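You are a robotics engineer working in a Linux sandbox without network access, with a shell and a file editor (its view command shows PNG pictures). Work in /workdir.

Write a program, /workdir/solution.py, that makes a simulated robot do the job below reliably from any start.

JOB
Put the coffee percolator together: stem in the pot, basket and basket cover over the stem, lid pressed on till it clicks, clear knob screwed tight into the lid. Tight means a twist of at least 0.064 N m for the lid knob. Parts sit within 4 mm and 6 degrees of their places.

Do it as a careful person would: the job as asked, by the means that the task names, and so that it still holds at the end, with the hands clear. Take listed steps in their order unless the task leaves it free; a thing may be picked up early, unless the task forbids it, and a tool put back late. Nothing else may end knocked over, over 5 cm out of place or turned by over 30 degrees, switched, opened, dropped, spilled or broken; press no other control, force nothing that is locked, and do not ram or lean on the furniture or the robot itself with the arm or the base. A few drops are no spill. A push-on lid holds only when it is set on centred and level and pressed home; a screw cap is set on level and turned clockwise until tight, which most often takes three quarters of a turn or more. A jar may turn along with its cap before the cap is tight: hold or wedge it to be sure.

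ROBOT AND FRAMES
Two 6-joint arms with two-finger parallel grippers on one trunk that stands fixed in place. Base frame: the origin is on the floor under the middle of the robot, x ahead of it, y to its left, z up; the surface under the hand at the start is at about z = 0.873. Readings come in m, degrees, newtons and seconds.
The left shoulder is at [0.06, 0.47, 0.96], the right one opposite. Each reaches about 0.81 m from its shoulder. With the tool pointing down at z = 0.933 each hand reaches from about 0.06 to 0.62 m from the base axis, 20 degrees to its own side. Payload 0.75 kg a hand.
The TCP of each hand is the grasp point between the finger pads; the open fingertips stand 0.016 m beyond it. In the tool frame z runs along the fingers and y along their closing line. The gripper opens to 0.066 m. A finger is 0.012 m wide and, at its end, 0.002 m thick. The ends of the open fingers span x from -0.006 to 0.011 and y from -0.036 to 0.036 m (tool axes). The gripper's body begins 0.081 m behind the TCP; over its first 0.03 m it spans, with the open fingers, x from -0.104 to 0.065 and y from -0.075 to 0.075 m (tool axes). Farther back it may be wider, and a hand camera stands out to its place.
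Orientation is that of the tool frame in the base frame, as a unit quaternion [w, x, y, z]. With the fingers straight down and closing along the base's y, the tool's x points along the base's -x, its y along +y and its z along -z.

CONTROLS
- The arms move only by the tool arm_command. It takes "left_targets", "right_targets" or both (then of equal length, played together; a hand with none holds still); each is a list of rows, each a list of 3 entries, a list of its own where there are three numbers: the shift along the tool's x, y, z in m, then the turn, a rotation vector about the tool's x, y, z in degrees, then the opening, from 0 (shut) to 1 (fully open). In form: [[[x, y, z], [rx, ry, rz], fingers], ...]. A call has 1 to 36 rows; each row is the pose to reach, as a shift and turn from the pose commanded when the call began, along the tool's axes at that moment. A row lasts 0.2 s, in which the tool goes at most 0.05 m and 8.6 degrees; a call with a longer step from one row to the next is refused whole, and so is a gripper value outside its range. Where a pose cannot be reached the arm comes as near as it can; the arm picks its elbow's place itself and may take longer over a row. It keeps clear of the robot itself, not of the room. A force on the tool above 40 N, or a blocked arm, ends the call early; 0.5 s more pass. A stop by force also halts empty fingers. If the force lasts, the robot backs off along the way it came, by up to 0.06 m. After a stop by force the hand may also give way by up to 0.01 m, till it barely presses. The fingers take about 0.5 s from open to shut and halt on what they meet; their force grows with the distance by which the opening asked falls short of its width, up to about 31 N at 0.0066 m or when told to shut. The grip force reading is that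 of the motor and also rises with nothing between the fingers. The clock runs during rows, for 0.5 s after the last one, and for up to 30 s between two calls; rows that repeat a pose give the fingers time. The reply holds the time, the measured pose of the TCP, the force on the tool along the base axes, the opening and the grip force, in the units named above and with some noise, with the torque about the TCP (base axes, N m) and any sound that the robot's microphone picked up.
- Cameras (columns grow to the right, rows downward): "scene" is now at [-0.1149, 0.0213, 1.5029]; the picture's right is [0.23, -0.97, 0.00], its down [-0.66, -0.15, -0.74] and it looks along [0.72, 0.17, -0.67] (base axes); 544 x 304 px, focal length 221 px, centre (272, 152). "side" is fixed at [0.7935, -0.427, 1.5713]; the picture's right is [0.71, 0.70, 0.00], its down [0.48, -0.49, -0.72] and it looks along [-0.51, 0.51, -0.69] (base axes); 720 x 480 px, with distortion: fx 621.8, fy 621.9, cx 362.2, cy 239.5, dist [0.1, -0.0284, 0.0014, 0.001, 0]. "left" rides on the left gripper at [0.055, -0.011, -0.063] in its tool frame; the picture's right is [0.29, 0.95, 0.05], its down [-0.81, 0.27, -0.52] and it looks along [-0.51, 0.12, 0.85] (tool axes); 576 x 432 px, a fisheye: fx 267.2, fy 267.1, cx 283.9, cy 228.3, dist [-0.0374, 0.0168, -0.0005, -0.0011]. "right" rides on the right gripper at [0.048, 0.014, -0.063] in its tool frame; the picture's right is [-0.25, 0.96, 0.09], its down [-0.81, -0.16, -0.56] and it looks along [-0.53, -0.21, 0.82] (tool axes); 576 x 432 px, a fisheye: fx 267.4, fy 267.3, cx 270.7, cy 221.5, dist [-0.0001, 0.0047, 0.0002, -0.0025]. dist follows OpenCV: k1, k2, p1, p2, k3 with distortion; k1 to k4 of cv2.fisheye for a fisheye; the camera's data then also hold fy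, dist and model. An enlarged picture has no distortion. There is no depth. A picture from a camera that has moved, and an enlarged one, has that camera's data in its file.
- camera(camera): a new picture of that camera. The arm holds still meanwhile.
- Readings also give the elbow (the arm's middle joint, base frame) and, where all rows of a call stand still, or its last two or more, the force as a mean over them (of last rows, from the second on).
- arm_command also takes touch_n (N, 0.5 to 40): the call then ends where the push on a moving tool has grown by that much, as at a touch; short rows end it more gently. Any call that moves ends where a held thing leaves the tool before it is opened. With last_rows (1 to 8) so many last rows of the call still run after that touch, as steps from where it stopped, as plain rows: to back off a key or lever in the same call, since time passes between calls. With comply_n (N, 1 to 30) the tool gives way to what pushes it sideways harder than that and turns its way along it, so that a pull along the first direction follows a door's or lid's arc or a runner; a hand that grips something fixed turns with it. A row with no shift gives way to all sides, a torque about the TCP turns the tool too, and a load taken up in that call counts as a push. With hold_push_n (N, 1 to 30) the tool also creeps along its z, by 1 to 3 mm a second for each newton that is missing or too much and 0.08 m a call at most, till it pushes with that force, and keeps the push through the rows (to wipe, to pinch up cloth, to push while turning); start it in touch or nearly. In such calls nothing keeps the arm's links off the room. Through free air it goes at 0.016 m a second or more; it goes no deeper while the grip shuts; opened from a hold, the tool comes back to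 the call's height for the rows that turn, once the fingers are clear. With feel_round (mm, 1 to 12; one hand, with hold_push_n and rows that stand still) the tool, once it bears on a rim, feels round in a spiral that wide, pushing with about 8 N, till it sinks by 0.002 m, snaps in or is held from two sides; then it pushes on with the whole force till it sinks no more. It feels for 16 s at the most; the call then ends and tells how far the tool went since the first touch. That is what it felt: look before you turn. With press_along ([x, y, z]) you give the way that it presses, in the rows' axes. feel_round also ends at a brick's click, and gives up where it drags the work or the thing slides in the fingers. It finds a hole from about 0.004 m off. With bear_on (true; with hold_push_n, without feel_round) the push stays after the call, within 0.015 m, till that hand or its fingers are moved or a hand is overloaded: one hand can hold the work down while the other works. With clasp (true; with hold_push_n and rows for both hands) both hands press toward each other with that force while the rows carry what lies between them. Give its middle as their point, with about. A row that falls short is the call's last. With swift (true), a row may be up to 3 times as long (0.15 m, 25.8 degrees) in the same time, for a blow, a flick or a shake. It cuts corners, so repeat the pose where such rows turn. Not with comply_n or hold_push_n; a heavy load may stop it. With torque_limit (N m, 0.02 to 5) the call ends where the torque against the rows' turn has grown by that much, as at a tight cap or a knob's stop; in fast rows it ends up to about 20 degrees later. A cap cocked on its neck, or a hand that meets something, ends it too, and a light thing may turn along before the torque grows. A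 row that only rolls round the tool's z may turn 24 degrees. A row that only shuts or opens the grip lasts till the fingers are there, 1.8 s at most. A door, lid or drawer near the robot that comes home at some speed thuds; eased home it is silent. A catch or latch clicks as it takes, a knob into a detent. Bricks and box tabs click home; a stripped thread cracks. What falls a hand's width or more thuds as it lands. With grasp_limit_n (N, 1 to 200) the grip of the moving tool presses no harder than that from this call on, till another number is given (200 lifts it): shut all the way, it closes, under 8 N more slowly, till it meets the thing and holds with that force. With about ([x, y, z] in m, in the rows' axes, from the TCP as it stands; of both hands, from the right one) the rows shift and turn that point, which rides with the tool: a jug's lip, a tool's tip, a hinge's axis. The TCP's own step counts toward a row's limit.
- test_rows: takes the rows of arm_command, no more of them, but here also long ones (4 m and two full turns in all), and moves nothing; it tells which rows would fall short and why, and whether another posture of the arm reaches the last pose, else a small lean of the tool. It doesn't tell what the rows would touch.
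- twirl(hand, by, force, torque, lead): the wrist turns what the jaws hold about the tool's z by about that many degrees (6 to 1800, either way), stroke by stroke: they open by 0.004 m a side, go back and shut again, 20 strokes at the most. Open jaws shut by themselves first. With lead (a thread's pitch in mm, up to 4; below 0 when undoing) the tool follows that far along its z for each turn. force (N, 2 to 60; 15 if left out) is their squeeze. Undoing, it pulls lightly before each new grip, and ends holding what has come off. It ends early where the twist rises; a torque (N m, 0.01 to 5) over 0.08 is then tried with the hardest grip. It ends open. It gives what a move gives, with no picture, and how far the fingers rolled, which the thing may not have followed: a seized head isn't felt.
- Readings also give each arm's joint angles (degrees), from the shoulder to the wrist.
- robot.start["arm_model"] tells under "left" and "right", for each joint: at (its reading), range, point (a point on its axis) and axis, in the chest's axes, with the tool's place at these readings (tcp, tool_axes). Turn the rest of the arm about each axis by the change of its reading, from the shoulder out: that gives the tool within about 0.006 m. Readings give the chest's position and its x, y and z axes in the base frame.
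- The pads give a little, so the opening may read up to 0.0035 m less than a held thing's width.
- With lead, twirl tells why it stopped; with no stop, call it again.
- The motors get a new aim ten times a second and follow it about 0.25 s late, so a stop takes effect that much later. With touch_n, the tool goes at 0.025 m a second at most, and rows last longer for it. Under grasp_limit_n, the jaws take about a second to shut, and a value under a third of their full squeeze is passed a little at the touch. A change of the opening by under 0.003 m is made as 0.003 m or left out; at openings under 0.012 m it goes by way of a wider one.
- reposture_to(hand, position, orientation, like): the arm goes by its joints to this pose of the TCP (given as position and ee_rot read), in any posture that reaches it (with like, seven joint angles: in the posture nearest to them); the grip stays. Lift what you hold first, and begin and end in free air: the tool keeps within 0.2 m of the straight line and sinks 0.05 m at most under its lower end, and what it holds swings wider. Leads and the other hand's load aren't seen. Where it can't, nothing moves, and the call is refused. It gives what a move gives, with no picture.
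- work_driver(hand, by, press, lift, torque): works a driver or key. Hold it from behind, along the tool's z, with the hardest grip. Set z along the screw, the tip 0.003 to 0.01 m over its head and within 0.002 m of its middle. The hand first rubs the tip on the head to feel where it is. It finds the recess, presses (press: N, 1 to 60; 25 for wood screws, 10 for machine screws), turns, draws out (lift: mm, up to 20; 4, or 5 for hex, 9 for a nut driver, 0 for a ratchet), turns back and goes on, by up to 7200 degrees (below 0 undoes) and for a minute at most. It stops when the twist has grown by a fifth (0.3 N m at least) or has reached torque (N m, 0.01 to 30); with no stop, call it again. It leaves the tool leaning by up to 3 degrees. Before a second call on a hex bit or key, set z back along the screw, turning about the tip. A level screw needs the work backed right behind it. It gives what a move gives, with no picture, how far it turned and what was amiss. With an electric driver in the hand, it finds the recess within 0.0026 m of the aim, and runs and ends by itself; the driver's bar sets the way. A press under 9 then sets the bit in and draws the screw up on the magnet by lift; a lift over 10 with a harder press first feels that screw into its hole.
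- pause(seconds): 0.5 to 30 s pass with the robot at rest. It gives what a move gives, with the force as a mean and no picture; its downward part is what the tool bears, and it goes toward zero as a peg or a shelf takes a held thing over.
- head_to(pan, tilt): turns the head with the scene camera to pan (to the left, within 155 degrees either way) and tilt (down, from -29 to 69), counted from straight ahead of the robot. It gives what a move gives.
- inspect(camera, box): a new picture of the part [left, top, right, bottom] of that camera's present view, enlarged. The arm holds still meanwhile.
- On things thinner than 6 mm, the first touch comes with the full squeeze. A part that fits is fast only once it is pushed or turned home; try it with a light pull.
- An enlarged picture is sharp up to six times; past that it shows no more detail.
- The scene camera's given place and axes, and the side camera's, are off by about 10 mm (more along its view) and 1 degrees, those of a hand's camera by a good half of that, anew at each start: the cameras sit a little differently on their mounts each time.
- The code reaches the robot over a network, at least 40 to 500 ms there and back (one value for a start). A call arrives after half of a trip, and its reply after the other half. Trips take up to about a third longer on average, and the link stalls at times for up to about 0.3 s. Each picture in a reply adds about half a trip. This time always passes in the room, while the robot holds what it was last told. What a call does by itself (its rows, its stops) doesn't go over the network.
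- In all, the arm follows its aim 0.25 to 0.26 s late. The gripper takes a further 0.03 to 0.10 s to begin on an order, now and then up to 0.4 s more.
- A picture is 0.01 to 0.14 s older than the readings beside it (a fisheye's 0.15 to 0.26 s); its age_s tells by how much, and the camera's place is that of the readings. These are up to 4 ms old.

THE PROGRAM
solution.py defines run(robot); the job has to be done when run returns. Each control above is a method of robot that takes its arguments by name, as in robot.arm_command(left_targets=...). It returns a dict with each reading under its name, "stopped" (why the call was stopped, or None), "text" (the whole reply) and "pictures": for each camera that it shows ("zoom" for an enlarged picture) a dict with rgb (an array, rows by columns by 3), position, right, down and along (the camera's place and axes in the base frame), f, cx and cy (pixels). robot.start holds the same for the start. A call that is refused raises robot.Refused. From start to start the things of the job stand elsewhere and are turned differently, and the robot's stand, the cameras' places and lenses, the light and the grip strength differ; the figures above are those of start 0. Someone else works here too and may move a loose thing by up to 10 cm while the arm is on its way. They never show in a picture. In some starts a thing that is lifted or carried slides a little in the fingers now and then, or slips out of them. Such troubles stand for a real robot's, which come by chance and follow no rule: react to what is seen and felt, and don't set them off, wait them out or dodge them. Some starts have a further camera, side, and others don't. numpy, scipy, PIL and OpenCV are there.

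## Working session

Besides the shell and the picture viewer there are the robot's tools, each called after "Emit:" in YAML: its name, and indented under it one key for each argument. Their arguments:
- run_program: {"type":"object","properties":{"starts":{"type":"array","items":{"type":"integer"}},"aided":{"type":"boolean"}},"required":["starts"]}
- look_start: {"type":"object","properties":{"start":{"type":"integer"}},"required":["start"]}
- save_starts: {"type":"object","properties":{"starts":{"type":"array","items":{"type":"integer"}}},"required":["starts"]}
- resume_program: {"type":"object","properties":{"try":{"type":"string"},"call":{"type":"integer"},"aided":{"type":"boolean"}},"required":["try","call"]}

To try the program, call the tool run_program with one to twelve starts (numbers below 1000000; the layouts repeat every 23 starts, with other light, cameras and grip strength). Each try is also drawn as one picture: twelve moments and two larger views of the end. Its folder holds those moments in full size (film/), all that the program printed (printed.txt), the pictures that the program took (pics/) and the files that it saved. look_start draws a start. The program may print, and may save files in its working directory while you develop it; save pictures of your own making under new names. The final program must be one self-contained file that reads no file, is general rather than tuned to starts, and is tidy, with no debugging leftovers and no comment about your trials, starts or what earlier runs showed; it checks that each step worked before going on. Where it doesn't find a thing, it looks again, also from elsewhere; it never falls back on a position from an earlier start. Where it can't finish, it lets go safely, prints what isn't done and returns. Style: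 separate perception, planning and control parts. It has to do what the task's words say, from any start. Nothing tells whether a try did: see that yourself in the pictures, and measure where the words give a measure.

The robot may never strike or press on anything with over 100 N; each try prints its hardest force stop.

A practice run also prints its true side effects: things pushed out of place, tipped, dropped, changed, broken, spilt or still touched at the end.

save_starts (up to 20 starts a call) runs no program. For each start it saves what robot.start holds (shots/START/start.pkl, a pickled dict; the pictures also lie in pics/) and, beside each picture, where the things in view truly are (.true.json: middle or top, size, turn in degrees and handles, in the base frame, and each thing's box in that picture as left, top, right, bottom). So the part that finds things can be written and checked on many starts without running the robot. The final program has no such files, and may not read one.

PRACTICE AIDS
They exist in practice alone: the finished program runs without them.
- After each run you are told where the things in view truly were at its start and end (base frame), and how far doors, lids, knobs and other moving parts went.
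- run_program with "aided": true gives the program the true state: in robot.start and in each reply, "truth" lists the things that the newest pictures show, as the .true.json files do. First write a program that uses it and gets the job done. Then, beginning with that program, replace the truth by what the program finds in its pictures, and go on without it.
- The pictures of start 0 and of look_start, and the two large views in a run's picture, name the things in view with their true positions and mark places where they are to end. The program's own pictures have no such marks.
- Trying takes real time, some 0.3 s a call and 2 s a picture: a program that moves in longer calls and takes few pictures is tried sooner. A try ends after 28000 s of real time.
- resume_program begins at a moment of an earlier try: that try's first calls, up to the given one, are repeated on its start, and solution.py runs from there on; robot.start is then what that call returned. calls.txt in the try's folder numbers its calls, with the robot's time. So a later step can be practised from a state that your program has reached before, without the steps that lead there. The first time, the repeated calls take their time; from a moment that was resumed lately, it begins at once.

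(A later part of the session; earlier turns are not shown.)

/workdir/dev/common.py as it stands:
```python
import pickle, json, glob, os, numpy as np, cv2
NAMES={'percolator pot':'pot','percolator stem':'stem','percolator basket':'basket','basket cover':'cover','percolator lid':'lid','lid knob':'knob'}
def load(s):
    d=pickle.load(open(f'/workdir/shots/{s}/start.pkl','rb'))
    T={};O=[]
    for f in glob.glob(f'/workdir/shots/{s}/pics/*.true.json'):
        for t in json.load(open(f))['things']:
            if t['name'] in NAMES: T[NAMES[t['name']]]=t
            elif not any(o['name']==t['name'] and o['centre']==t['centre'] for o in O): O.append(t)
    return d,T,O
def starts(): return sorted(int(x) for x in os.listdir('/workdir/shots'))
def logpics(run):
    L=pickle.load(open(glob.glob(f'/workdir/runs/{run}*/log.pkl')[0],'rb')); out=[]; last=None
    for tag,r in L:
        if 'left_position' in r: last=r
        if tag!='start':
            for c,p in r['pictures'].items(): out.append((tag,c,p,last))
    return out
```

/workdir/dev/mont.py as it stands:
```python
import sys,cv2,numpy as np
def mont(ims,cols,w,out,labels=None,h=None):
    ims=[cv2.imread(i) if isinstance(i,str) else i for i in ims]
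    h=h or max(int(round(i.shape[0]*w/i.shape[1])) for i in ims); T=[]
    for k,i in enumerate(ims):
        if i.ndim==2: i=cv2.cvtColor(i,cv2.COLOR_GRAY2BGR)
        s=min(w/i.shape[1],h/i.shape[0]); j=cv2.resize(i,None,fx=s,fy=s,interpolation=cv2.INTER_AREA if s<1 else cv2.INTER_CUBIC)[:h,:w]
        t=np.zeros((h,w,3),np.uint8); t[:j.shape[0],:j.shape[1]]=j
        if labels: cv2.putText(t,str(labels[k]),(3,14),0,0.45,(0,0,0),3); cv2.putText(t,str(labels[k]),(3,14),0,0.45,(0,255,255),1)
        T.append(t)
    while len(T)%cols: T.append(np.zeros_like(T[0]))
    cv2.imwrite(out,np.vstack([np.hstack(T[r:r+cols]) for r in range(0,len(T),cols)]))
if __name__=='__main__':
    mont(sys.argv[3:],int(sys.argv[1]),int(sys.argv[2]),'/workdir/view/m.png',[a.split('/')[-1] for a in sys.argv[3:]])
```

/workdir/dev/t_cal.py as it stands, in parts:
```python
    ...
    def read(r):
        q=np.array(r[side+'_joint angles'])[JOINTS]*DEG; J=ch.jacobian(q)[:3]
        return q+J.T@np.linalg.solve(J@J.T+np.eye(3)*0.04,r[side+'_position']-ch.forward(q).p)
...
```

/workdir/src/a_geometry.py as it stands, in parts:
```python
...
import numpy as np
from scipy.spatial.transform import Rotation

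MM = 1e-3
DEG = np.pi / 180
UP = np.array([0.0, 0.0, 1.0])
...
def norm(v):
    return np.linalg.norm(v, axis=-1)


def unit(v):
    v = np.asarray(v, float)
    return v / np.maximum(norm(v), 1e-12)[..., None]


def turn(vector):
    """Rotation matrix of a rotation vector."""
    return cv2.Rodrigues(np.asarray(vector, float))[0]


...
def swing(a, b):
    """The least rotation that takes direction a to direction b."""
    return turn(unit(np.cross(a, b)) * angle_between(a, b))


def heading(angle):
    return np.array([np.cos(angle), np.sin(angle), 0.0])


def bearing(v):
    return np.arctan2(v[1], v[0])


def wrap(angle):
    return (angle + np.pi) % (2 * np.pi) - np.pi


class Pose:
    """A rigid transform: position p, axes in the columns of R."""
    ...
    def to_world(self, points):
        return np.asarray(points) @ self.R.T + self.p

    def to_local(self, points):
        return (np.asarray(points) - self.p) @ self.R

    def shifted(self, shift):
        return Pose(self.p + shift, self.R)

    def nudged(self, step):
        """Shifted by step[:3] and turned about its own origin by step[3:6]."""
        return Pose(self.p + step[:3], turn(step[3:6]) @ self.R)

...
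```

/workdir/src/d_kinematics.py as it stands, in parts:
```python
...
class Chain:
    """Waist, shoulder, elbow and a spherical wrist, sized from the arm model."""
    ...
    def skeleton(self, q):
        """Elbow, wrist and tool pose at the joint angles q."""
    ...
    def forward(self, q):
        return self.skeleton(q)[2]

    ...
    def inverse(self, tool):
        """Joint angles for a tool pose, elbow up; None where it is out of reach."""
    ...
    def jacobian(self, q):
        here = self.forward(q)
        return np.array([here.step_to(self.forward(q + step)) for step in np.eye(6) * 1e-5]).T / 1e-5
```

```bash
cd /workdir && cat > src/b_shapes.py <<'E'
# ---------------------------------------------------------------------------
# Perception: the shapes of the parts and of the fingers
# ---------------------------------------------------------------------------

class Shape:
    """A solid of revolution about z, its foot at z = 0.

    profile: corners (radius, height) in mm; rings: the corners that show as circles;
    sides: the corners that begin a face with a visible limb; pivot: height of its plainest ring.
    """

    def __init__(self, profile, rings, sides, pivot, clear=False, scale=1.0):
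        self.drawing = (profile, rings, sides, pivot, clear)
        self.profile = np.array(profile, float) * MM * scale
        self.rings, self.sides, self.clear, self.scale = rings, sides, clear, scale
        self.pivot = pivot * MM * scale
        self.radius, self.height = self.profile.max(axis=0)

    def scaled(self, scale):
        return Shape(*self.drawing, scale)

    def outline(self, eye):
        """Points and tangents of the edges that show from the eye (all in the shape's frame)."""
        points, tangents = [], []
        for r, z in self.profile[self.rings]:
            a = np.linspace(0, 2 * np.pi, int(np.clip(3 * r / MM, 30, 120)), endpoint=False)
            points.append(np.c_[r * np.cos(a), r * np.sin(a), z + 0 * a])
            tangents.append(np.c_[-np.sin(a), np.cos(a), 0 * a])
        for i in self.sides:
            (r0, z0), (r1, z1) = self.profile[i:i + 2]
            cosine = (r0 + (r1 - r0) / (z1 - z0) * (eye[2] - z0)) / max(norm(eye[:2]), 1e-9)
            if abs(cosine) < 0.95:
                count = int(np.clip(np.hypot(z1 - z0, r1 - r0) / (1.5 * MM), 3, 50))
                for a in bearing(eye) + np.array([-1, 1]) * np.arccos(cosine):
                    foot, span = heading(a) * r0 + UP * z0, heading(a) * (r1 - r0) + UP * (z1 - z0)
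                    points.append(foot + np.outer((np.arange(count) + 0.5) / count, span))
                    tangents.append(np.tile(unit(span), (count, 1)))
        points, tangents = np.vstack(points), np.vstack(tangents)
        shown = ~self.hides(points, eye)
        return points[shown], tangents[shown]

    def hides(self, points, eye):
        """Which of the points this solid hides from the eye."""
        hidden = np.zeros(len(points), bool)
        if self.clear:
            return hidden
        length, ray = norm(eye - points), unit(eye - points)
        rr = (ray[:, :2] ** 2).sum(1)
        rp = (ray[:, :2] * points[:, :2]).sum(1)
        pp = (points[:, :2] ** 2).sum(1)
        with np.errstate(all="ignore"):
            for (r0, z0), (r1, z1) in zip(self.profile[:-1], self.profile[1:]):
                if z0 == z1:
                    t = (z0 - points[:, 2]) / ray[:, 2]
                    hits = [(t, (np.sqrt(rr * t * t + 2 * rp * t + pp) - r0) / (r1 - r0))]
                else:
                    slope = (r1 - r0) / (z1 - z0)
                    m, n = r0 + slope * (points[:, 2] - z0), slope * ray[:, 2]
                    a, b, c = rr - n * n, rp - m * n, pp - m * m
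                    roots = [(sign * np.sqrt(b * b - a * c) - b) / a for sign in (-1, 1)]
                    hits = [(t, (points[:, 2] + t * ray[:, 2] - z0) / (z1 - z0)) for t in roots]
                for t, share in hits:
                    hidden |= (t > 0.35 * MM) & (t < length) & (share >= 0) & (share <= 1)
        return hidden


SHAPES = {
    "pot": Shape([(0, 0), (49.5, 0), (51, 1.5), (51, 131.8), (52.03, 131.8), (52.03, 134.3), (51, 135.2),
                  (49.6, 135.2), (48.4, 134.3), (48.4, 132), (49, 132), (49, 6), (0, 6)],
                 rings=[2, 4, 5, 8, 9], sides=[2], pivot=134),
    "stem": Shape([(0, 0), (39.57, 0), (39.57, 3.4), (28.8, 9.5), (3.6, 15), (3.6, 63), (8.8, 63),
                   (8.8, 65.5), (3.6, 65.5), (3.6, 141.5), (2.5, 142.83), (0, 142.83)],
                  rings=[1, 2, 3, 6, 7, 9, 10], sides=[4, 8], pivot=2),
    "basket": Shape([(4.38, 0), (37.6, 0), (38.6, 1.4), (38.6, 44.37), (37.4, 44.37), (37.4, 2.8),
                     (6.78, 2.8), (6.78, 43.86), (6.26, 44.36), (4.38, 44.36), (4.38, 0)],
                    rings=[2, 3, 4, 5, 8, 9], sides=[2, 6], pivot=44),
    "cover": Shape([(4.46, 4), (42, 0), (42, 5.86), (7.9, 7.3), (7.9, 18.8), (7.4, 19.32),
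                    (4.46, 19.32), (4.46, 4)],
                   rings=[1, 2, 3, 5, 6], sides=[1, 3], pivot=6),
    "lid": Shape([(11.27, 15), (44.6, 0), (46, 7.75), (50.14, 7.75), (50.14, 9.7), (32.2, 17.3),
                  (18.25, 20.3), (18.25, 32.4), (17.7, 32.91), (12.48, 32.91), (11.27, 31.7),
                  (11.27, 15)],
                 rings=[3, 4, 6, 7, 9, 10], sides=[1, 4, 5, 6], pivot=10),
    "knob": Shape([(0, 0), (10.7, 0), (10.7, 5.9), (15.2, 5.9), (15.2, 19.7), (11.4, 25.8),
                   (5.8, 28.4), (0, 28.4)],
                  rings=[1, 2, 3, 4], sides=[1, 3, 4, 5], pivot=12, clear=True),
}


class Body:
    """A shape at a pose."""

    def __init__(self, shape, pose):
        self.shape, self.pose = shape, pose

    def at(self, height):
        return self.pose.p + self.pose.axis * height

    def outline(self, eye):
        points, tangents = self.shape.outline(self.pose.to_local(eye))
        return self.pose.to_world(points), tangents @ self.pose.R.T

    def hides(self, points, eye):
        return self.shape.hides(self.pose.to_local(points), self.pose.to_local(eye))


class Block:
    """The convex hull of some corners, grown by a margin."""

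    def __init__(self, corners, margin=0.0):
        self.planes = ConvexHull(corners).equations - [0, 0, 0, margin]

    def hides(self, points, eye):
        height = points @ self.planes[:, :3].T + self.planes[:, 3]
        rise = (eye - points) @ self.planes[:, :3].T + 1e-12
        enter = np.where(rise < 0, -height / rise, 0).max(axis=1).clip(0, None)
        leave = np.where(rise > 0, -height / rise, 1).min(axis=1).clip(None, 1)
        return enter < leave


# One finger in the tool frame; y counts outward from its gripping face.
FINGER_CORNERS = MM * np.array([
    (7.34, 0.36, 18.09), (7.01, 2.22, 18.51), (-2.54, 0.19, 17.77), (0.94, 2.21, 0.14),
    (-18.54, 7.55, -54.89), (9.46, 6.55, -42.77), (17.89, 6.43, -37.32), (-27.74, 7.18, -52.33),
    (17.71, 25.05, -34.03), (-2.54, 2.2, 17.77), (-27.74, 28, -52.33)])
FINGER_EDGES = [(1, 8), (0, 2), (2, 7), (3, 4), (3, 5), (0, 6)]


def finger_corners(gap):
    return [(FINGER_CORNERS + [0, gap / 2, 0]) * [1, side, 1] for side in (-1, 1)]


class Fingers:
    """The edges of both fingers that their own camera sees, in the tool frame."""

    pivot = 0.0

    def __init__(self, gap):
        self.gap = gap

    def outline(self, eye):
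        points, tangents = [], []
        for corners in finger_corners(self.gap):
            for a, b in corners[np.array(FINGER_EDGES)]:
                shares = np.linspace(0.06, 0.85, 24) if norm(b - a) > 0.02 else np.linspace(0.2, 0.8, 10)
                points.append(a + np.outer(shares, b - a))
                tangents.append(np.tile(unit(b - a), (len(shares), 1)))
        return np.vstack(points), np.vstack(tangents)
E
sed -i 's/^from scipy.spatial.transform import Rotation/from scipy.spatial import ConvexHull\nfrom scipy.spatial.transform import Rotation/' src/a_geometry.py
cat > src/c_vision.py <<'E'
# ---------------------------------------------------------------------------
# Perception: fitting shapes to the edges in a picture
# ---------------------------------------------------------------------------

def camera_pose(picture):
    axes = np.c_[picture["right"], picture["down"], picture["along"]]
    return Pose(picture["position"], Rotation.from_matrix(axes).as_matrix())


def sample(image, pixels):
    return cv2.remap(image, pixels.astype(np.float32), None, cv2.INTER_LINEAR,
                     borderMode=cv2.BORDER_REPLICATE)


class View:
    """A picture without distortion, and the pose of its camera."""

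    SLANTS = 12

    def __init__(self, picture, pose):
        self.rgb, self.focal, self.pose = picture["rgb"], picture["f"], pose
        self.centre = np.array([picture["cx"], picture["cy"]]) - 0.5
        self.size = np.array(self.rgb.shape[1::-1])
        self.image = cv2.GaussianBlur(self.rgb.astype(np.float32), (0, 0), 0.7)
        self._distances = None

    def project(self, points):
        local = self.pose.to_local(points)
        return local[..., :2] / np.maximum(local[..., 2:], 1e-4) * self.focal + self.centre

    def ray(self, pixels):
        flat = (np.asarray(pixels, float) - self.centre) / self.focal
        return unit(flat @ self.pose.R[:, :2].T + self.pose.axis)

    def holds(self, pixels, margin=3):
        return np.all((pixels >= margin) & (pixels <= self.size - 1 - margin), axis=-1)

    def pixels_per_metre(self, point):
        return self.focal / max(self.pose.to_local(point)[2], 0.02)

    def trace(self, points, tangents):
        """Pixels of edge points, and the edges' normals in the picture."""
        pixels = self.project(points)
        along = unit(self.project(points + tangents * 1e-4) - pixels)
        return pixels, np.c_[-along[:, 1], along[:, 0]]

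    def slant_of(self, normals):
        angle = np.arctan2(normals[:, 1], normals[:, 0])
        return np.rint(angle / np.pi * self.SLANTS).astype(int) % self.SLANTS

    def distances(self):
        """For each slant and pixel: how far the nearest edge of that slant is."""
        if self._distances is None:
            soft = cv2.GaussianBlur(self.image, (0, 0), 1.0)
            gx, gy = cv2.Sobel(soft, -1, 1, 0) / 8, cv2.Sobel(soft, -1, 0, 1) / 8
            third = np.full(3, 1 / 3, np.float32)
            a, b = (gx * gx - gy * gy) @ third, (2 * gx * gy) @ third
            angle, strength = 0.5 * np.arctan2(b, a), np.sqrt(np.hypot(a, b))
            grid = np.dstack(np.indices(angle.shape, dtype=np.float32)[::-1])
            across = np.dstack([np.cos(angle), np.sin(angle)])
            beside = {k: sample(strength, grid + k * across) for k in (-3, -1, 1, 3)}
            edge = ((strength >= np.maximum(beside[-1], beside[1]))
                    & (strength - np.minimum(beside[-3], beside[3]) > 0.9))
            rows, columns = np.nonzero(edge)
            maps = np.ones((self.SLANTS,) + edge.shape, np.uint8)
            for k, plain in enumerate(maps):
                alike = abs(wrap(2 * (angle[edge] - k * np.pi / self.SLANTS))) < 2 * np.pi / self.SLANTS
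                plain[rows[alike], columns[alike]] = 0
            self._distances = np.array([cv2.distanceTransform(m, cv2.DIST_L2, 3) for m in maps])
        return self._distances

    def agreement(self, pixels, slants, spread):
        """How well edges of these slants lie at these pixels; mere clutter counts less."""
        inside = self.holds(pixels, 0)
        x, y = np.moveaxis(np.rint(pixels * inside[..., None]).astype(int), -1, 0)
        along, across = [np.exp(-0.5 * (self.distances()[k, y, x].clip(0, 6 * spread) / spread) ** 2)
                         for k in (slants, (slants + self.SLANTS // 2) % self.SLANTS)]
        return along * (1 - 0.4 * across) * inside

    def match(self, pixels, normals, spread):
        """Offset along each normal to the likeliest edge, and its weight from 0 to 1."""
        reach = int(np.ceil(3 * spread)) + 2
        steps = np.arange(-reach, reach + 1.0)
        line = pixels[:, None] + steps[None, :, None] * normals[:, None]
        along = np.c_[normals[:, 1], -normals[:, 0]][:, None]
        strip = sum(sample(self.image, line + k * along) for k in range(-2, 3)) / 5
        slope = np.sqrt((((strip[:, 2:] - strip[:, :-2]) / 2) ** 2).mean(axis=2))
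        a, b, c = slope[:, :-2], slope[:, 1:-1], slope[:, 2:]
        peak = (b > a) & (b >= c)
        offset = steps[2:-2] + peak * 0.5 * (a - c) / np.minimum(a - 2 * b + c, -1e-6)
        weight = peak * b ** 4 / (b ** 4 + 1.6 ** 4) * np.exp(-0.5 * (offset / spread) ** 2)
        best = np.arange(len(pixels)), (weight * b ** 0.3).argmax(axis=1)
        return offset[best], weight[best]

    def open_outline(self, body, screens):
        """The body's edge points that are in the picture and behind none of the screens."""
        points, tangents = body.outline(self.pose.p)
        shown = self.holds(self.project(points))
        for screen in screens:
            shown &= ~screen.hides(points, self.pose.p)
        return points[shown], tangents[shown], shown.mean() if len(shown) else 0.0


class Sighting(Body):
    """A body as fitted in one view.

    score: share of its open outline that lies on edges; shown: share of the outline that is open;
    weight: inverse covariance of a shift and turn of its pose.
    """

    def __init__(self, shape, pose, eye, score=0.0, shown=0.0, weight=None):
        super().__init__(shape, pose)
        self.eye, self.score, self.shown, self.weight = eye, score, shown, weight


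def refine(view, body, screens, spread, tilt=3 * DEG, upright=UP):
    """Pulls a body onto the edges that lie within about spread pixels of its outline."""
    pose = body.pose
    for width in np.r_[spread, np.geomspace(max(spread, 1.2), 1.2, 9), 1.2]:
        points, tangents, shown = view.open_outline(Body(body.shape, pose), screens)
        if len(points) < 20:
            return Sighting(body.shape, pose, view.pose)
        pixels, normals = view.trace(points, tangents)
        offset, weight = view.match(pixels, normals, width)
        local = view.pose.to_local(points)
        pull = np.c_[normals, -(normals * local[:, :2]).sum(1) / local[:, 2]] @ view.pose.R.T
        pull *= view.focal / local[:, 2:]
        J = np.c_[pull, np.cross(points - pose.p, pull)]
        stiffness = weight / (2 * width) ** 2
        H = J.T @ (J * stiffness[:, None])
        prior = np.diag([0.01 ** -2] * 3 + [tilt ** -2] * 3)
        prior[3:, 3:] += np.outer(pose.axis, pose.axis) * 1e5
        righting = np.r_[0, 0, 0, np.cross(pose.axis, upright)] / tilt ** 2
        pose = pose.nudged(np.linalg.solve(H + prior, J.T @ (stiffness * offset) + righting))
    return Sighting(body.shape, pose, view.pose, weight.mean(), shown, H)


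def best_apart(places, scores, apart, count):
    """Indices of the best scores whose places lie some way apart."""
    scores, chosen = np.array(scores, float), []
    while len(chosen) < count and len(scores) and scores.max() > -np.inf:
        chosen.append(int(scores.argmax()))
        scores[norm(places - places[chosen[-1]]) < apart] = -np.inf
    return chosen


def lattice(*axes):
    return np.stack(np.meshgrid(*axes), axis=-1).reshape(-1, len(axes))


def search_shift(view, body, screens, step, across, deep, count):
    """The body at its best shifts, up to so many steps across and along the line of sight."""
    points, tangents, _ = view.open_outline(body, screens)
    if len(points) < 20:
        return [body]
    stride = len(points) // 150 + 1
    points, tangents = points[::stride], tangents[::stride]
    slants = view.slant_of(view.trace(points, tangents)[1])
    pivot = body.at(body.shape.pivot)
    weight = np.exp(-abs((points - pivot) @ body.pose.axis) / 0.06)
    side = np.arange(-across, across + 1)
    steps = lattice(side, side, np.arange(-deep, deep + 1))
    axes = swing(view.pose.axis, unit(pivot - view.pose.p)) @ view.pose.R
    stretch = np.clip(0.7 * norm(pivot - view.pose.p) / body.shape.radius, 1, 4)
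    shifts = (steps * [1, 1, stretch] * step) @ axes.T
    spread = max(1.2, 0.6 * step * view.pixels_per_metre(pivot))
    scores = view.agreement(view.project(points + shifts[:, None]), slants, spread) @ weight
    return [Body(body.shape, body.pose.shifted(shifts[i])) for i in best_apart(steps, scores, 1.9, count)]


def search_tilt(view, body, screens, reach):
    """The body at its best tilt about its pivot."""
    points, tangents, _ = view.open_outline(body, screens)
    if len(points) < 20:
        return body
    pivot = body.at(body.shape.pivot)
    side = np.linspace(-reach, reach, 21)
    tilts = lattice(side, side, [0]) @ body.pose.R.T
    moved = points + np.cross(tilts[:, None], points - pivot)
    spread = max(1.5, 0.05 * reach * body.shape.height * view.pixels_per_metre(pivot))
    scores = view.agreement(view.project(moved), view.slant_of(view.trace(points, tangents)[1]), spread)
    R = turn(tilts[scores.sum(axis=1).argmax()])
    return Body(body.shape, Pose(pivot + R @ (body.pose.p - pivot), R @ body.pose.R))


def locate(view, guess, screens, reach, tilt=3 * DEG):
    """The best sighting of a body within reach, and within about twice tilt, of a guess."""
    step = np.clip(reach / 8, 1 * MM, 2.5 * MM)
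    across = int(np.ceil(reach / step))
    sightings = []
    for body in search_shift(view, guess, screens, step, across, min(across // 2 + 1, 4), 4):
        body = search_shift(view, body, screens, step / 2.5, 3, 3, 1)[0]
        if body.shape.height > 0.1:
            body = search_tilt(view, body, screens, 2 * tilt)
        spread = np.clip(1.2 * MM * view.pixels_per_metre(body.at(body.shape.pivot)), 2, 5)
        sightings.append(refine(view, body, screens, spread, tilt, guess.pose.axis))
    return max(sightings, key=lambda s: s.score * min(1.0, 0.7 + s.shown))
E
cat > dev/lib.py <<'E'
import sys,glob,time,pickle; sys.path.insert(0,'/workdir/dev')
for _f in sorted(glob.glob('/workdir/src/*.py')): exec(compile(open(_f).read(),_f,'exec'))
from common import load,starts,logpics,NAMES
from mont import mont
np.set_printoptions(precision=3,suppress=True,linewidth=200)
def draw(v,bodies,screens=(),k=1.5,crop=True):
    im=cv2.resize(np.ascontiguousarray(v.rgb[...,::-1]),None,fx=k,fy=k,interpolation=cv2.INTER_CUBIC); U=[]
    for b in bodies if isinstance(bodies,list) else [bodies]:
        P,T,_=v.open_outline(b,screens)
        if len(P)==0: continue
        u,n=v.trace(P,T); w=v.match(u,n,1.2)[1]; u=(u+.5)*k-.5; U.append(u)
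        for i,x in enumerate(u): cv2.circle(im,tuple(np.rint(x*16).astype(int)),12,(0,0,255) if w[i]<0.4 else (0,255,255),-1,cv2.LINE_AA,4)
    if crop and U:
        u=np.vstack(U); a=np.maximum(u.min(0)-30,0).astype(int); b=np.maximum(u.max(0)+30,a+10).astype(int); im=im[a[1]:b[1],a[0]:b[0]]
    return im
def truebody(t,name,scale=1): return Body(SHAPES[name].scaled(scale),Pose(t['centre'][:2]+[(t['foot_top_z'][0]+t['foot_top_z'][1]+t['centre'][2])/3-SHAPES[name].height*scale/2]))
def truescale(T): return np.sum([T[k]['size'][2]+(T[k]['size'][1]+T[k]['size'][0] if k!='pot' else 0) for k in T])/np.sum([SHAPES[k].height+(4*SHAPES[k].radius if k!='pot' else 0) for k in T])
E
cat > dev/cal1.py <<'E'
from lib import *
for s in (0,5,8):
    st,T,LOG=pickle.load(open(f'/workdir/runs/008_start{s}/cal.pkl','rb')); ch=Chain(st,'left'); sc=truescale(T); out=[]; ims=[]; lab=[]; t0=time.time(); gap=0.066; mi=0; qp=None
    B={k:truebody(T[k],k,sc) for k in T}
    for e in LOG:
        if e[0]=='move': dq=e[1]-qp if qp is not None else 0*e[1]; q=qp=e[1]; gap=e[3]['left_finger_gap']; mi+=1; continue
        k,p=e[1:]
        if k=='fingers': continue
        v=View(p,camera_pose(p)); tool=ch.forward(q); scr=[Block(tool.to_world(c),0.003) for c in finger_corners(gap)]+[B[o] for o in('pot',) if o!=k]
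        g=locate(v,B[k],scr,0.035); out.append((mi,k,q,dq,v.pose.p,v.pose.R,g.pose.p,g.pose.R,g.score,g.shown,g.weight))
        ims.append((g.score,draw(v,g,scr),f'{mi} {k} {g.score:.2f} {g.shown:.2f}'))
    print(s,sc,len(out),time.time()-t0)
    for k in T: print(k,np.sort([o[8] for o in out if o[1]==k]).round(2))
    pickle.dump(out,open(f'/workdir/view/cal{s}.pkl','wb')); ims.sort(key=lambda i:i[0]); ims=ims[:40:2]
    mont([i[1] for i in ims],5,300,f'/workdir/view/m{s}.png',[i[2] for i in ims],h=300)
E
cd dev && python3 cal1.py
```

```text
0 0.9999388683661261 149 51.2313506603241
pot [0.57 0.59 0.63 0.65 0.67 0.68 0.79 0.82]
stem [0.   0.61 0.64 0.64 0.64 0.64 0.65 0.67 0.68 0.7  0.7  0.71 0.71 0.72 0.72 0.72 0.72 0.72 0.73 0.74 0.76 0.76 0.79 0.79 0.8  0.81 0.81 0.82 0.82 0.82 0.82 0.83 0.83 0.83 0.83 0.83 0.83 0.84 0.84
 0.84 0.84 0.84 0.88 0.91]
basket [0.68 0.75 0.93]
cover [0.73 0.75 0.75 0.75 0.77 0.77 0.77 0.77 0.77 0.77 0.77 0.77 0.77 0.77 0.77 0.78 0.78 0.78 0.78 0.79 0.79 0.79 0.79 0.8  0.8  0.8  0.81 0.81 0.81 0.81 0.81 0.81 0.82 0.82 0.82 0.82 0.82 0.82 0.82
 0.82 0.83 0.84 0.84 0.85 0.85 0.86 0.86 0.88 0.88]
lid [0.71 0.8  0.81 0.82 0.82 0.84 0.84 0.84 0.85 0.85 0.85 0.85 0.85 0.85 0.85 0.85 0.85 0.86 0.86 0.86 0.86 0.86 0.87 0.88 0.89 0.89 0.89 0.89 0.89 0.89 0.89 0.89 0.89 0.89 0.89 0.89 0.89 0.9  0.9
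 0.9  0.9  0.9  0.93 0.94 0.94]
knob []
5 0.9702463604845121 147 41.11391830444336
pot [0.62 0.64 0.64 0.68 0.69 0.73]
stem [0.   0.   0.   0.   0.   0.   0.   0.   0.   0.   0.   0.   0.   0.   0.   0.51 0.6  0.66 0.66 0.67 0.72 0.73 0.75 0.76 0.76 0.77 0.77 0.77 0.77 0.78 0.78 0.78 0.78 0.78 0.78 0.78 0.78 0.78 0.78
 0.79 0.8  0.81 0.82 0.83 0.85]
basket [0.69 0.69 0.7  0.7  0.71 0.71 0.71 0.71 0.71 0.71 0.71 0.71 0.71 0.72 0.77 0.78 0.78 0.82 0.89 0.91 0.94]
cover [0.69 0.71 0.71 0.73 0.73 0.73 0.74 0.75 0.76 0.76 0.77 0.77 0.77 0.77 0.77 0.77 0.77 0.78 0.78 0.78 0.78 0.78 0.78 0.78 0.78 0.78 0.78 0.78 0.78 0.78 0.78 0.78 0.78 0.79 0.79 0.79 0.79 0.8  0.81
 0.81 0.83 0.84 0.85 0.85 0.87 0.88 0.9  0.9 ]
lid [0.   0.   0.83 0.86 0.86 0.86 0.88 0.9  0.9  0.91 0.91 0.92 0.92 0.92 0.92 0.92 0.93 0.93 0.93 0.93 0.93 0.93 0.93 0.93 0.93 0.94 0.94]
knob []
8 0.9623865789864375 143 41.83059620857239
pot [0.57 0.6  0.62 0.65 0.66 0.67 0.68 0.73 0.74 0.76 0.77 0.79]
stem [0.   0.   0.   0.   0.   0.   0.   0.   0.   0.   0.   0.   0.   0.   0.   0.72 0.73 0.73 0.73 0.73 0.74 0.74 0.74 0.74 0.74 0.74 0.74 0.74 0.75 0.75 0.75 0.75 0.77 0.79 0.8  0.82]
basket [0.75 0.78 0.81 0.81 0.93]
cover [0.   0.69 0.71 0.73 0.74 0.75 0.76 0.76 0.78 0.79 0.79 0.8  0.81 0.82 0.82 0.82 0.82 0.82 0.83 0.83 0.83 0.83 0.84 0.84 0.84 0.84 0.85 0.85 0.87 0.88 0.88 0.89 0.89 0.89 0.89 0.89 0.89 0.89 0.89
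 0.89 0.89 0.9  0.9  0.9  0.9 ]
lid [0.76 0.76 0.77 0.79 0.8  0.8  0.81 0.82 0.84 0.85 0.85 0.86 0.87 0.88 0.88 0.88 0.88 0.89 0.89 0.89 0.89 0.89 0.89 0.89 0.89 0.89 0.89 0.9  0.9  0.9  0.9  0.9  0.9  0.9  0.9  0.91 0.91 0.91 0.92
 0.92 0.92 0.92 0.93 0.93 0.93]
knob []
```

View /workdir/view/m5.png

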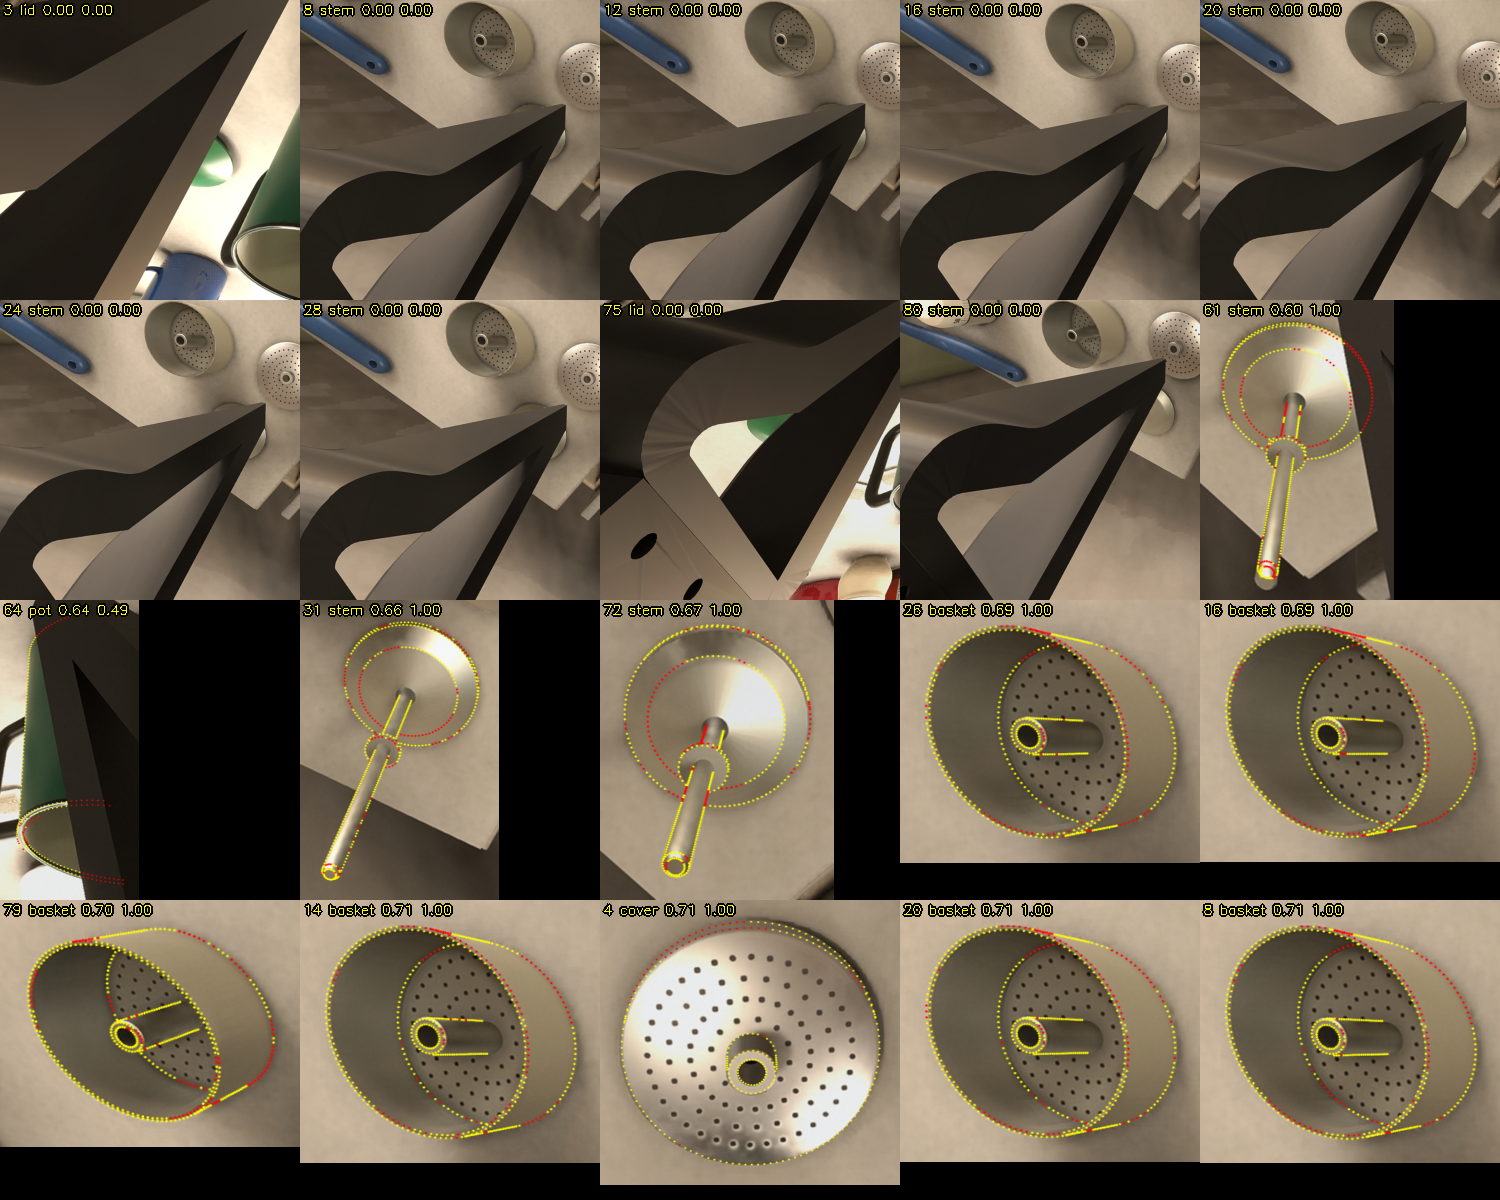

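```bash
cd /workdir/dev && cat > cal2.py <<'E'
from lib import *
from scipy.optimize import least_squares
def levers(ch,q):
    e,w,t=ch.skeleton(q); J=ch.jacobian(q); ax=J[3:].T; org=[ch.shoulder,ch.shoulder,e,w,w,w]
    M=[(0.8,(ch.shoulder+e)/2,1),(0.75,(e+w)/2,2),(0.75,w+0.08*t.axis-0.01*t.R[:,0],5)]
    return np.array([sum(m*np.cross(p-org[j],-9.8*UP)@ax[j] for m,p,l in M if l>=j) for j in range(6)])
for s in (0,5,8):
    st,T,LOG=pickle.load(open(f'/workdir/runs/008_start{s}/cal.pkl','rb')); ch=Chain(st,'left'); sc=truescale(T); del LOG
    O=[o for o in pickle.load(open(f'/workdir/view/cal{s}.pkl','rb')) if o[8]>0.68 and o[9]>0.8]
    names=sorted({o[1] for o in O}); P0=np.array([truebody(T[k],k,sc).pose.p for k in names])
    Ms=[ch.forward(o[2]).inverse()@Pose(o[4],o[5]) for o in O]; mount=Pose(np.mean([m.p for m in Ms],0),Rotation.from_matrix([m.R for m in Ms]).mean().as_matrix())
    Q=[ch.inverse(Pose(o[4],o[5])@mount.inverse()) for o in O]; Q=[q if q is not None else o[2] for q,o in zip(Q,O)]; TQ=[levers(ch,q) for q in Q]
    rel=[Pose(o[4],o[5]).inverse()@Pose(o[6],o[7]) for o in O]
    W=[]
    for o in O:
        C=np.linalg.inv(o[10][:5,:5]+np.eye(5))+np.diag([0.3e-3**2]*3+[(0.3*DEG)**2]*2); W.append(np.linalg.cholesky(np.linalg.inv(C)).T)
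    def res(x,use,raw=False):
        m=mount.nudged(x[:6]*[MM,MM,MM,DEG,DEG,DEG]); out=[]; Pp=P0+x[30:].reshape(-1,3)*MM; cache={}
        for o,q,tq,r,w in zip(O,Q,TQ,rel,W):
            if o[0] not in cache: cache[o[0]]=ch.forward(q+DEG*(x[6:12]+x[12:18]*tq+x[18:24]*np.tanh(tq/0.03)+x[24:30]*(q-Q[0])))@m
            X=cache[o[0]]@r; e=np.r_[X.p-Pp[names.index(o[1])],np.cross(UP,X.axis)[:2]]; out.append(e if raw else w@e)
        if raw: return np.array(out)/[MM,MM,MM,DEG,DEG]
        sg=np.r_[[6]*3,[.5]*3,[3]*6,[2 if use[0] else 1e-4]*6,[1 if use[1] else 1e-4]*6,[1 if use[2] else 1e-4]*6,[0.4]*P0.size]
        return np.r_[np.ravel(out),x/sg]
    for use in ((0,0,0),(1,0,0),(1,1,0),(1,1,1)):
        r=least_squares(res,np.zeros(30+P0.size),args=(use,),loss='soft_l1',max_nfev=15); E=res(r.x,use,True); x=r.x
        print(s,use,'cost',round(r.cost),'mad',np.median(abs(E),0)*1.48,'\n   mount',x[:6].round(1),'off',x[6:12].round(2),'comp',x[12:18].round(2),'play',x[18:24].round(2),'gain',x[24:30].round(2))
    for k in names: print(k,np.median(E[[o[1]==k for o in O]],0).round(2),np.std(E[[o[1]==k for o in O]],0).round(2))
    if s==0:
      for o,e in zip(O,E):
        if o[1]=='lid': print(o[0],(o[3]/DEG).round(0),e.round(1))
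E
python3 cal2.py
```

```text
0 (0, 0, 0) cost 564 mad [0.769 1.211 0.905 0.176 0.326] 
   mount [ 3.9 -4.1 -8.8  0.1  0.1 -0. ] off [-0.74 -0.06 -0.08  1.69  0.62 -1.82] comp [ 0. -0.  0. -0.  0. -0.] play [-0. -0. -0. -0. -0. -0.] gain [ 0. -0.  0. -0.  0. -0.]
0 (1, 0, 0) cost 590 mad [0.743 1.363 1.493 0.23  0.403] 
   mount [ 3.  -2.3 -3.6  0.2  0.2  1.4] off [-0.9  -0.12 -2.23  1.73  1.37 -0.33] comp [-0.   -0.02  0.4   0.92  0.81 -0.24] play [ 0.  0. -0. -0. -0. -0.] gain [ 0. -0.  0. -0. -0.  0.]
0 (1, 1, 0) cost 538 mad [0.723 1.064 0.926 0.175 0.337] 
   mount [  4.7  -2.9 -10.3   0.1   0.1   1.1] off [-0.76  0.54 -1.21  1.68  0.57 -0.55] comp [-0.   -0.06  0.31 -0.78 -0.59 -0.07] play [-0.    0.08 -0.13  0.01  0.01 -0.67] gain [ 0.  0.  0. -0.  0.  0.]
0 (1, 1, 1) cost 538 mad [0.776 0.924 0.97  0.177 0.359] 
   mount [ 4.  -2.5 -3.1  0.2  0.   1.3] off [-1.01 -0.32 -0.76  1.49  1.68 -0.3 ] comp [ 0.    0.14 -0.01 -1.05  0.97 -0.04] play [ 0.   -0.24 -0.61  0.01  0.02 -0.45] gain [ 0.65 -0.12  0.9  -1.14  0.4   0.06]
cover [ 0.35 -0.37 -0.82  0.13  0.07] [0.82 1.11 2.   0.77 0.5 ]
lid [-0.54 -0.1   0.58  0.06 -0.16] [1.23 1.23 0.59 0.12 0.2 ]
pot [-3.98  6.52  0.45  1.42  0.07] [0.79 1.86 0.58 1.03 0.49]
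stem [-0.1  -0.02  0.61 -0.09 -0.28] [0.64 1.54 1.07 0.13 0.26]
3 [-27.   2.   9.   9. -15. -79.] [ 0.7  1.3 -0.5  0.2  0.1]
4 [ 14.  -5.   3. -11.   2.  -2.] [-0.3  0.5 -0.3 -0.1  0.1]
31 [ -7.  17. -20.   3.   2. -22.] [ 0.9 -3.6  1.8  0.1 -0.6]
36 [-24.  -7.   4.  26.  17.  -5.] [-0.7 -0.2  0.6  0.1 -0.1]
38 [-3. -0.  0.  0.  0.  0.] [-0.5  0.   0.5  0.1 -0.1]
40 [ 2.  0. -0. -0. -0.  0.] [-0.7 -0.   0.5  0.1 -0.1]
42 [ 0. -2. -0.  0.  1.  0.] [-0.6 -0.1  0.7  0.  -0.2]
44 [-0.  3.  0.  0. -0.  0.] [-0.6 -0.1  0.6  0.1 -0.2]
46 [-0. -0. -3. -0.  0.  0.] [-0.6 -0.1  0.8  0.  -0.2]
48 [ 0.  0.  3.  0. -0.  0.] [-0.4 -0.1  0.7  0.1 -0.2]
50 [ 0. -0. -0. -2.  0.  0.] [-0.6 -0.1  0.6  0.1 -0.2]
52 [ 0. -0. -0.  2.  0.  0.] [-0.5 -0.2  0.5  0.1 -0.2]
54 [-0.  0.  0. -0. -2.  0.] [-0.6 -0.2  0.7  0.1 -0.2]
56 [0. 0. 0. 0. 2. 0.] [-0.6 -0.1  0.9  0.1 -0.2]
58 [-0. -0.  0. -0. -0. -2.] [-0.5 -0.1  0.6  0.  -0.2]
60 [ 0.  0. -0.  0. -0.  2.] [-0.6  0.   0.7  0.  -0.2]
61 [ -5.  28. -36. -10. -10. 151.] [ 2.1 -2.4  0.   0.1 -0.6]
63 [  -2.   -8.   13.   -5.   -4. -117.] [ 2.  -1.5  0.9 -0.1 -0. ]
66 [-15.  -9.   5.   2.  24. -28.] [ 1.7  1.6  0.1  0.2 -0.6]
67 [ 29. -15.  29.  -8. -26.  68.] [-0.4 -2.3 -0.1  0.1 -0.2]
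68 [-29.  20. -35.  -2.   5. 118.] [ 3.  -0.3  0.2  0.3 -0.6]
71 [ -3. -26.  34.  -2. -20.   4.] [ 1.8 -0.6  0.4  0.2  0. ]
73 [  7.   2.  -3.   3.   6. 139.] [-0.1 -2.7  2.2  0.3 -0.2]
74 [-15.   8. -16.  -3.   3. -10.] [ 2.5 -0.6  0.7  0.4 -0.5]
76 [ -1. -15.  16.   2.  -4. -97.] [-0.8  1.1 -0.1  0.2  0.2]
78 [ 12. -10.   7. -39.  -3.  83.] [-0.9 -0.1 -0.7 -0.1  0. ]
79 [ 15.  -4.  -0.   6. -13.  41.] [-0.8 -2.9 -0.1  0.1 -0.1]
80 [ -26.   19.  -25.   -4.    8. -120.] [ 1.8 -1.8  0.6 -0.1 -0.1]
81 [  4. -39.  42.  12.   1. 117.] [-1.7  0.6  0.5  0.2 -0.1]
5 (0, 0, 0) cost 787 mad [1.524 1.757 1.5   0.441 1.227] 
   mount [ 8.8  3.7 -8.9 -0.2  0.7 -1.5] off [ 0.78  0.01 -0.77 -1.98  0.89 -3.12] comp [-0. -0.  0.  0.  0.  0.] play [0. 0. 0. 0. 0. 0.] gain [ 0. -0.  0. -0. -0.  0.]
5 (1, 0, 0) cost 786 mad [1.634 1.002 1.886 0.372 1.202] 
   mount [ 10.6   6.6 -14.7   0.    0.7   0. ] off [ 1.03  1.32 -4.11 -2.28  0.15 -1.67] comp [-0.   -0.11  1.1  -1.44 -2.54  3.17] play [ 0.  0. -0. -0.  0.  0.] gain [ 0.  0.  0. -0. -0.  0.]
5 (1, 1, 0) cost 1046 mad [1.933 1.976 3.431 0.791 2.044] 
   mount [ 3.5  2.5 -1.9 -0.5  1.3 -0.7] off [ 0.69 -0.41 -1.52 -1.89  1.49 -2.22] comp [-0.    0.01  0.46  1.9   1.55  0.02] play [-0.   -0.36 -1.46 -0.06  0.09  0.51] gain [ 0.  0. -0. -0.  0. -0.]
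5 (1, 1, 1) cost 1465 mad [2.35  2.689 6.135 1.089 2.398] 
   mount [ 0.4  0.3 -0.2 -1.   1.7  0.6] off [ 0.56 -0.44 -0.12 -1.8   1.09 -1.  ] comp [ 0.   -0.11 -0.17  0.11  0.23  0.  ] play [-0.   -0.44 -0.12  0.24  0.34 -0.01] gain [ 0.35  0.4   0.08  0.14 -0.14  0.02]
basket [ 1.24  0.15 -2.45 -1.94 -1.63] [0.93 0.85 3.35 0.66 0.73]
cover [  2.15  -2.57 -13.64   0.01  -1.98] [1.9  3.   4.02 1.35 0.99]
lid [ 0.31 -3.12 -0.21  0.68 -1.43] [2.06 1.39 2.21 0.27 1.08]
pot [ 3.21 10.53  5.53  0.82  0.54] [1.75 1.84 1.34 1.46 2.08]
stem [-0.94  0.89  2.45  0.67 -0.76] [0.71 1.47 1.79 0.59 0.76]
8 (0, 0, 0) cost 364 mad [0.359 0.441 0.547 0.264 0.395] 
   mount [ 6.1 -2.4 -6.9 -0.6  0.3  0.4] off [-0.13 -0.3   0.08  1.2  -1.25  3.11] comp [-0.  0. -0.  0. -0. -0.] play [-0. -0. -0. -0. -0. -0.] gain [ 0.  0. -0.  0.  0.  0.]
8 (1, 0, 0) cost 338 mad [0.325 0.361 0.513 0.221 0.337] 
   mount [ 6.3 -2.4 -4.7 -0.6  0.2  0.1] off [-0.15 -1.15  0.14  1.27 -1.22  2.75] comp [-0.    0.07  0.1   0.64 -0.41 -1.03] play [ 0. -0.  0. -0.  0. -0.] gain [ 0.  0.  0.  0. -0.  0.]
8 (1, 1, 0) cost 510 mad [0.337 0.411 1.441 0.605 0.544] 
   mount [ 2.7 -1.5 -0.7 -0.3  0.8 -0.8] off [-0.44 -0.83 -0.3   1.53 -0.51  1.62] comp [0.   0.12 0.15 1.19 0.21 0.01] play [ 0.   -0.8  -0.28  0.05  0.05  0.28] gain [ 0.  0.  0. -0. -0.  0.]
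8 (1, 1, 1) cost 672 mad [0.492 0.787 1.976 0.73  0.951] 
   mount [ 0.6 -0.2 -0.1 -0.1  1.1 -1. ] off [-0.52 -0.37 -0.11  1.36 -0.02  1.13] comp [-0.   -0.   -0.14  0.15  0.1   0.01] play [-0.   -0.37 -0.11  0.03  0.09  0.16] gain [ 0.45  0.34  0.16 -0.43 -0.24  0.1 ]
basket [-2.24 -1.55 -0.6   0.63 -0.86] [0.86 1.4  1.33 0.37 0.89]
cover [-0.08 -0.7  -6.73 -0.54 -0.25] [1.43 3.02 1.69 0.75 0.61]
lid [-0.25 -0.01  1.11 -0.33 -0.61] [0.61 0.62 0.71 0.54 0.72]
pot [-2.31 -4.05 -5.84  0.49  0.75] [0. 0. 0. 0. 0.]
stem [ 0.16  0.51 -0.43 -0.38 -0.94] [0.39 0.37 1.55 0.43 0.33]
```

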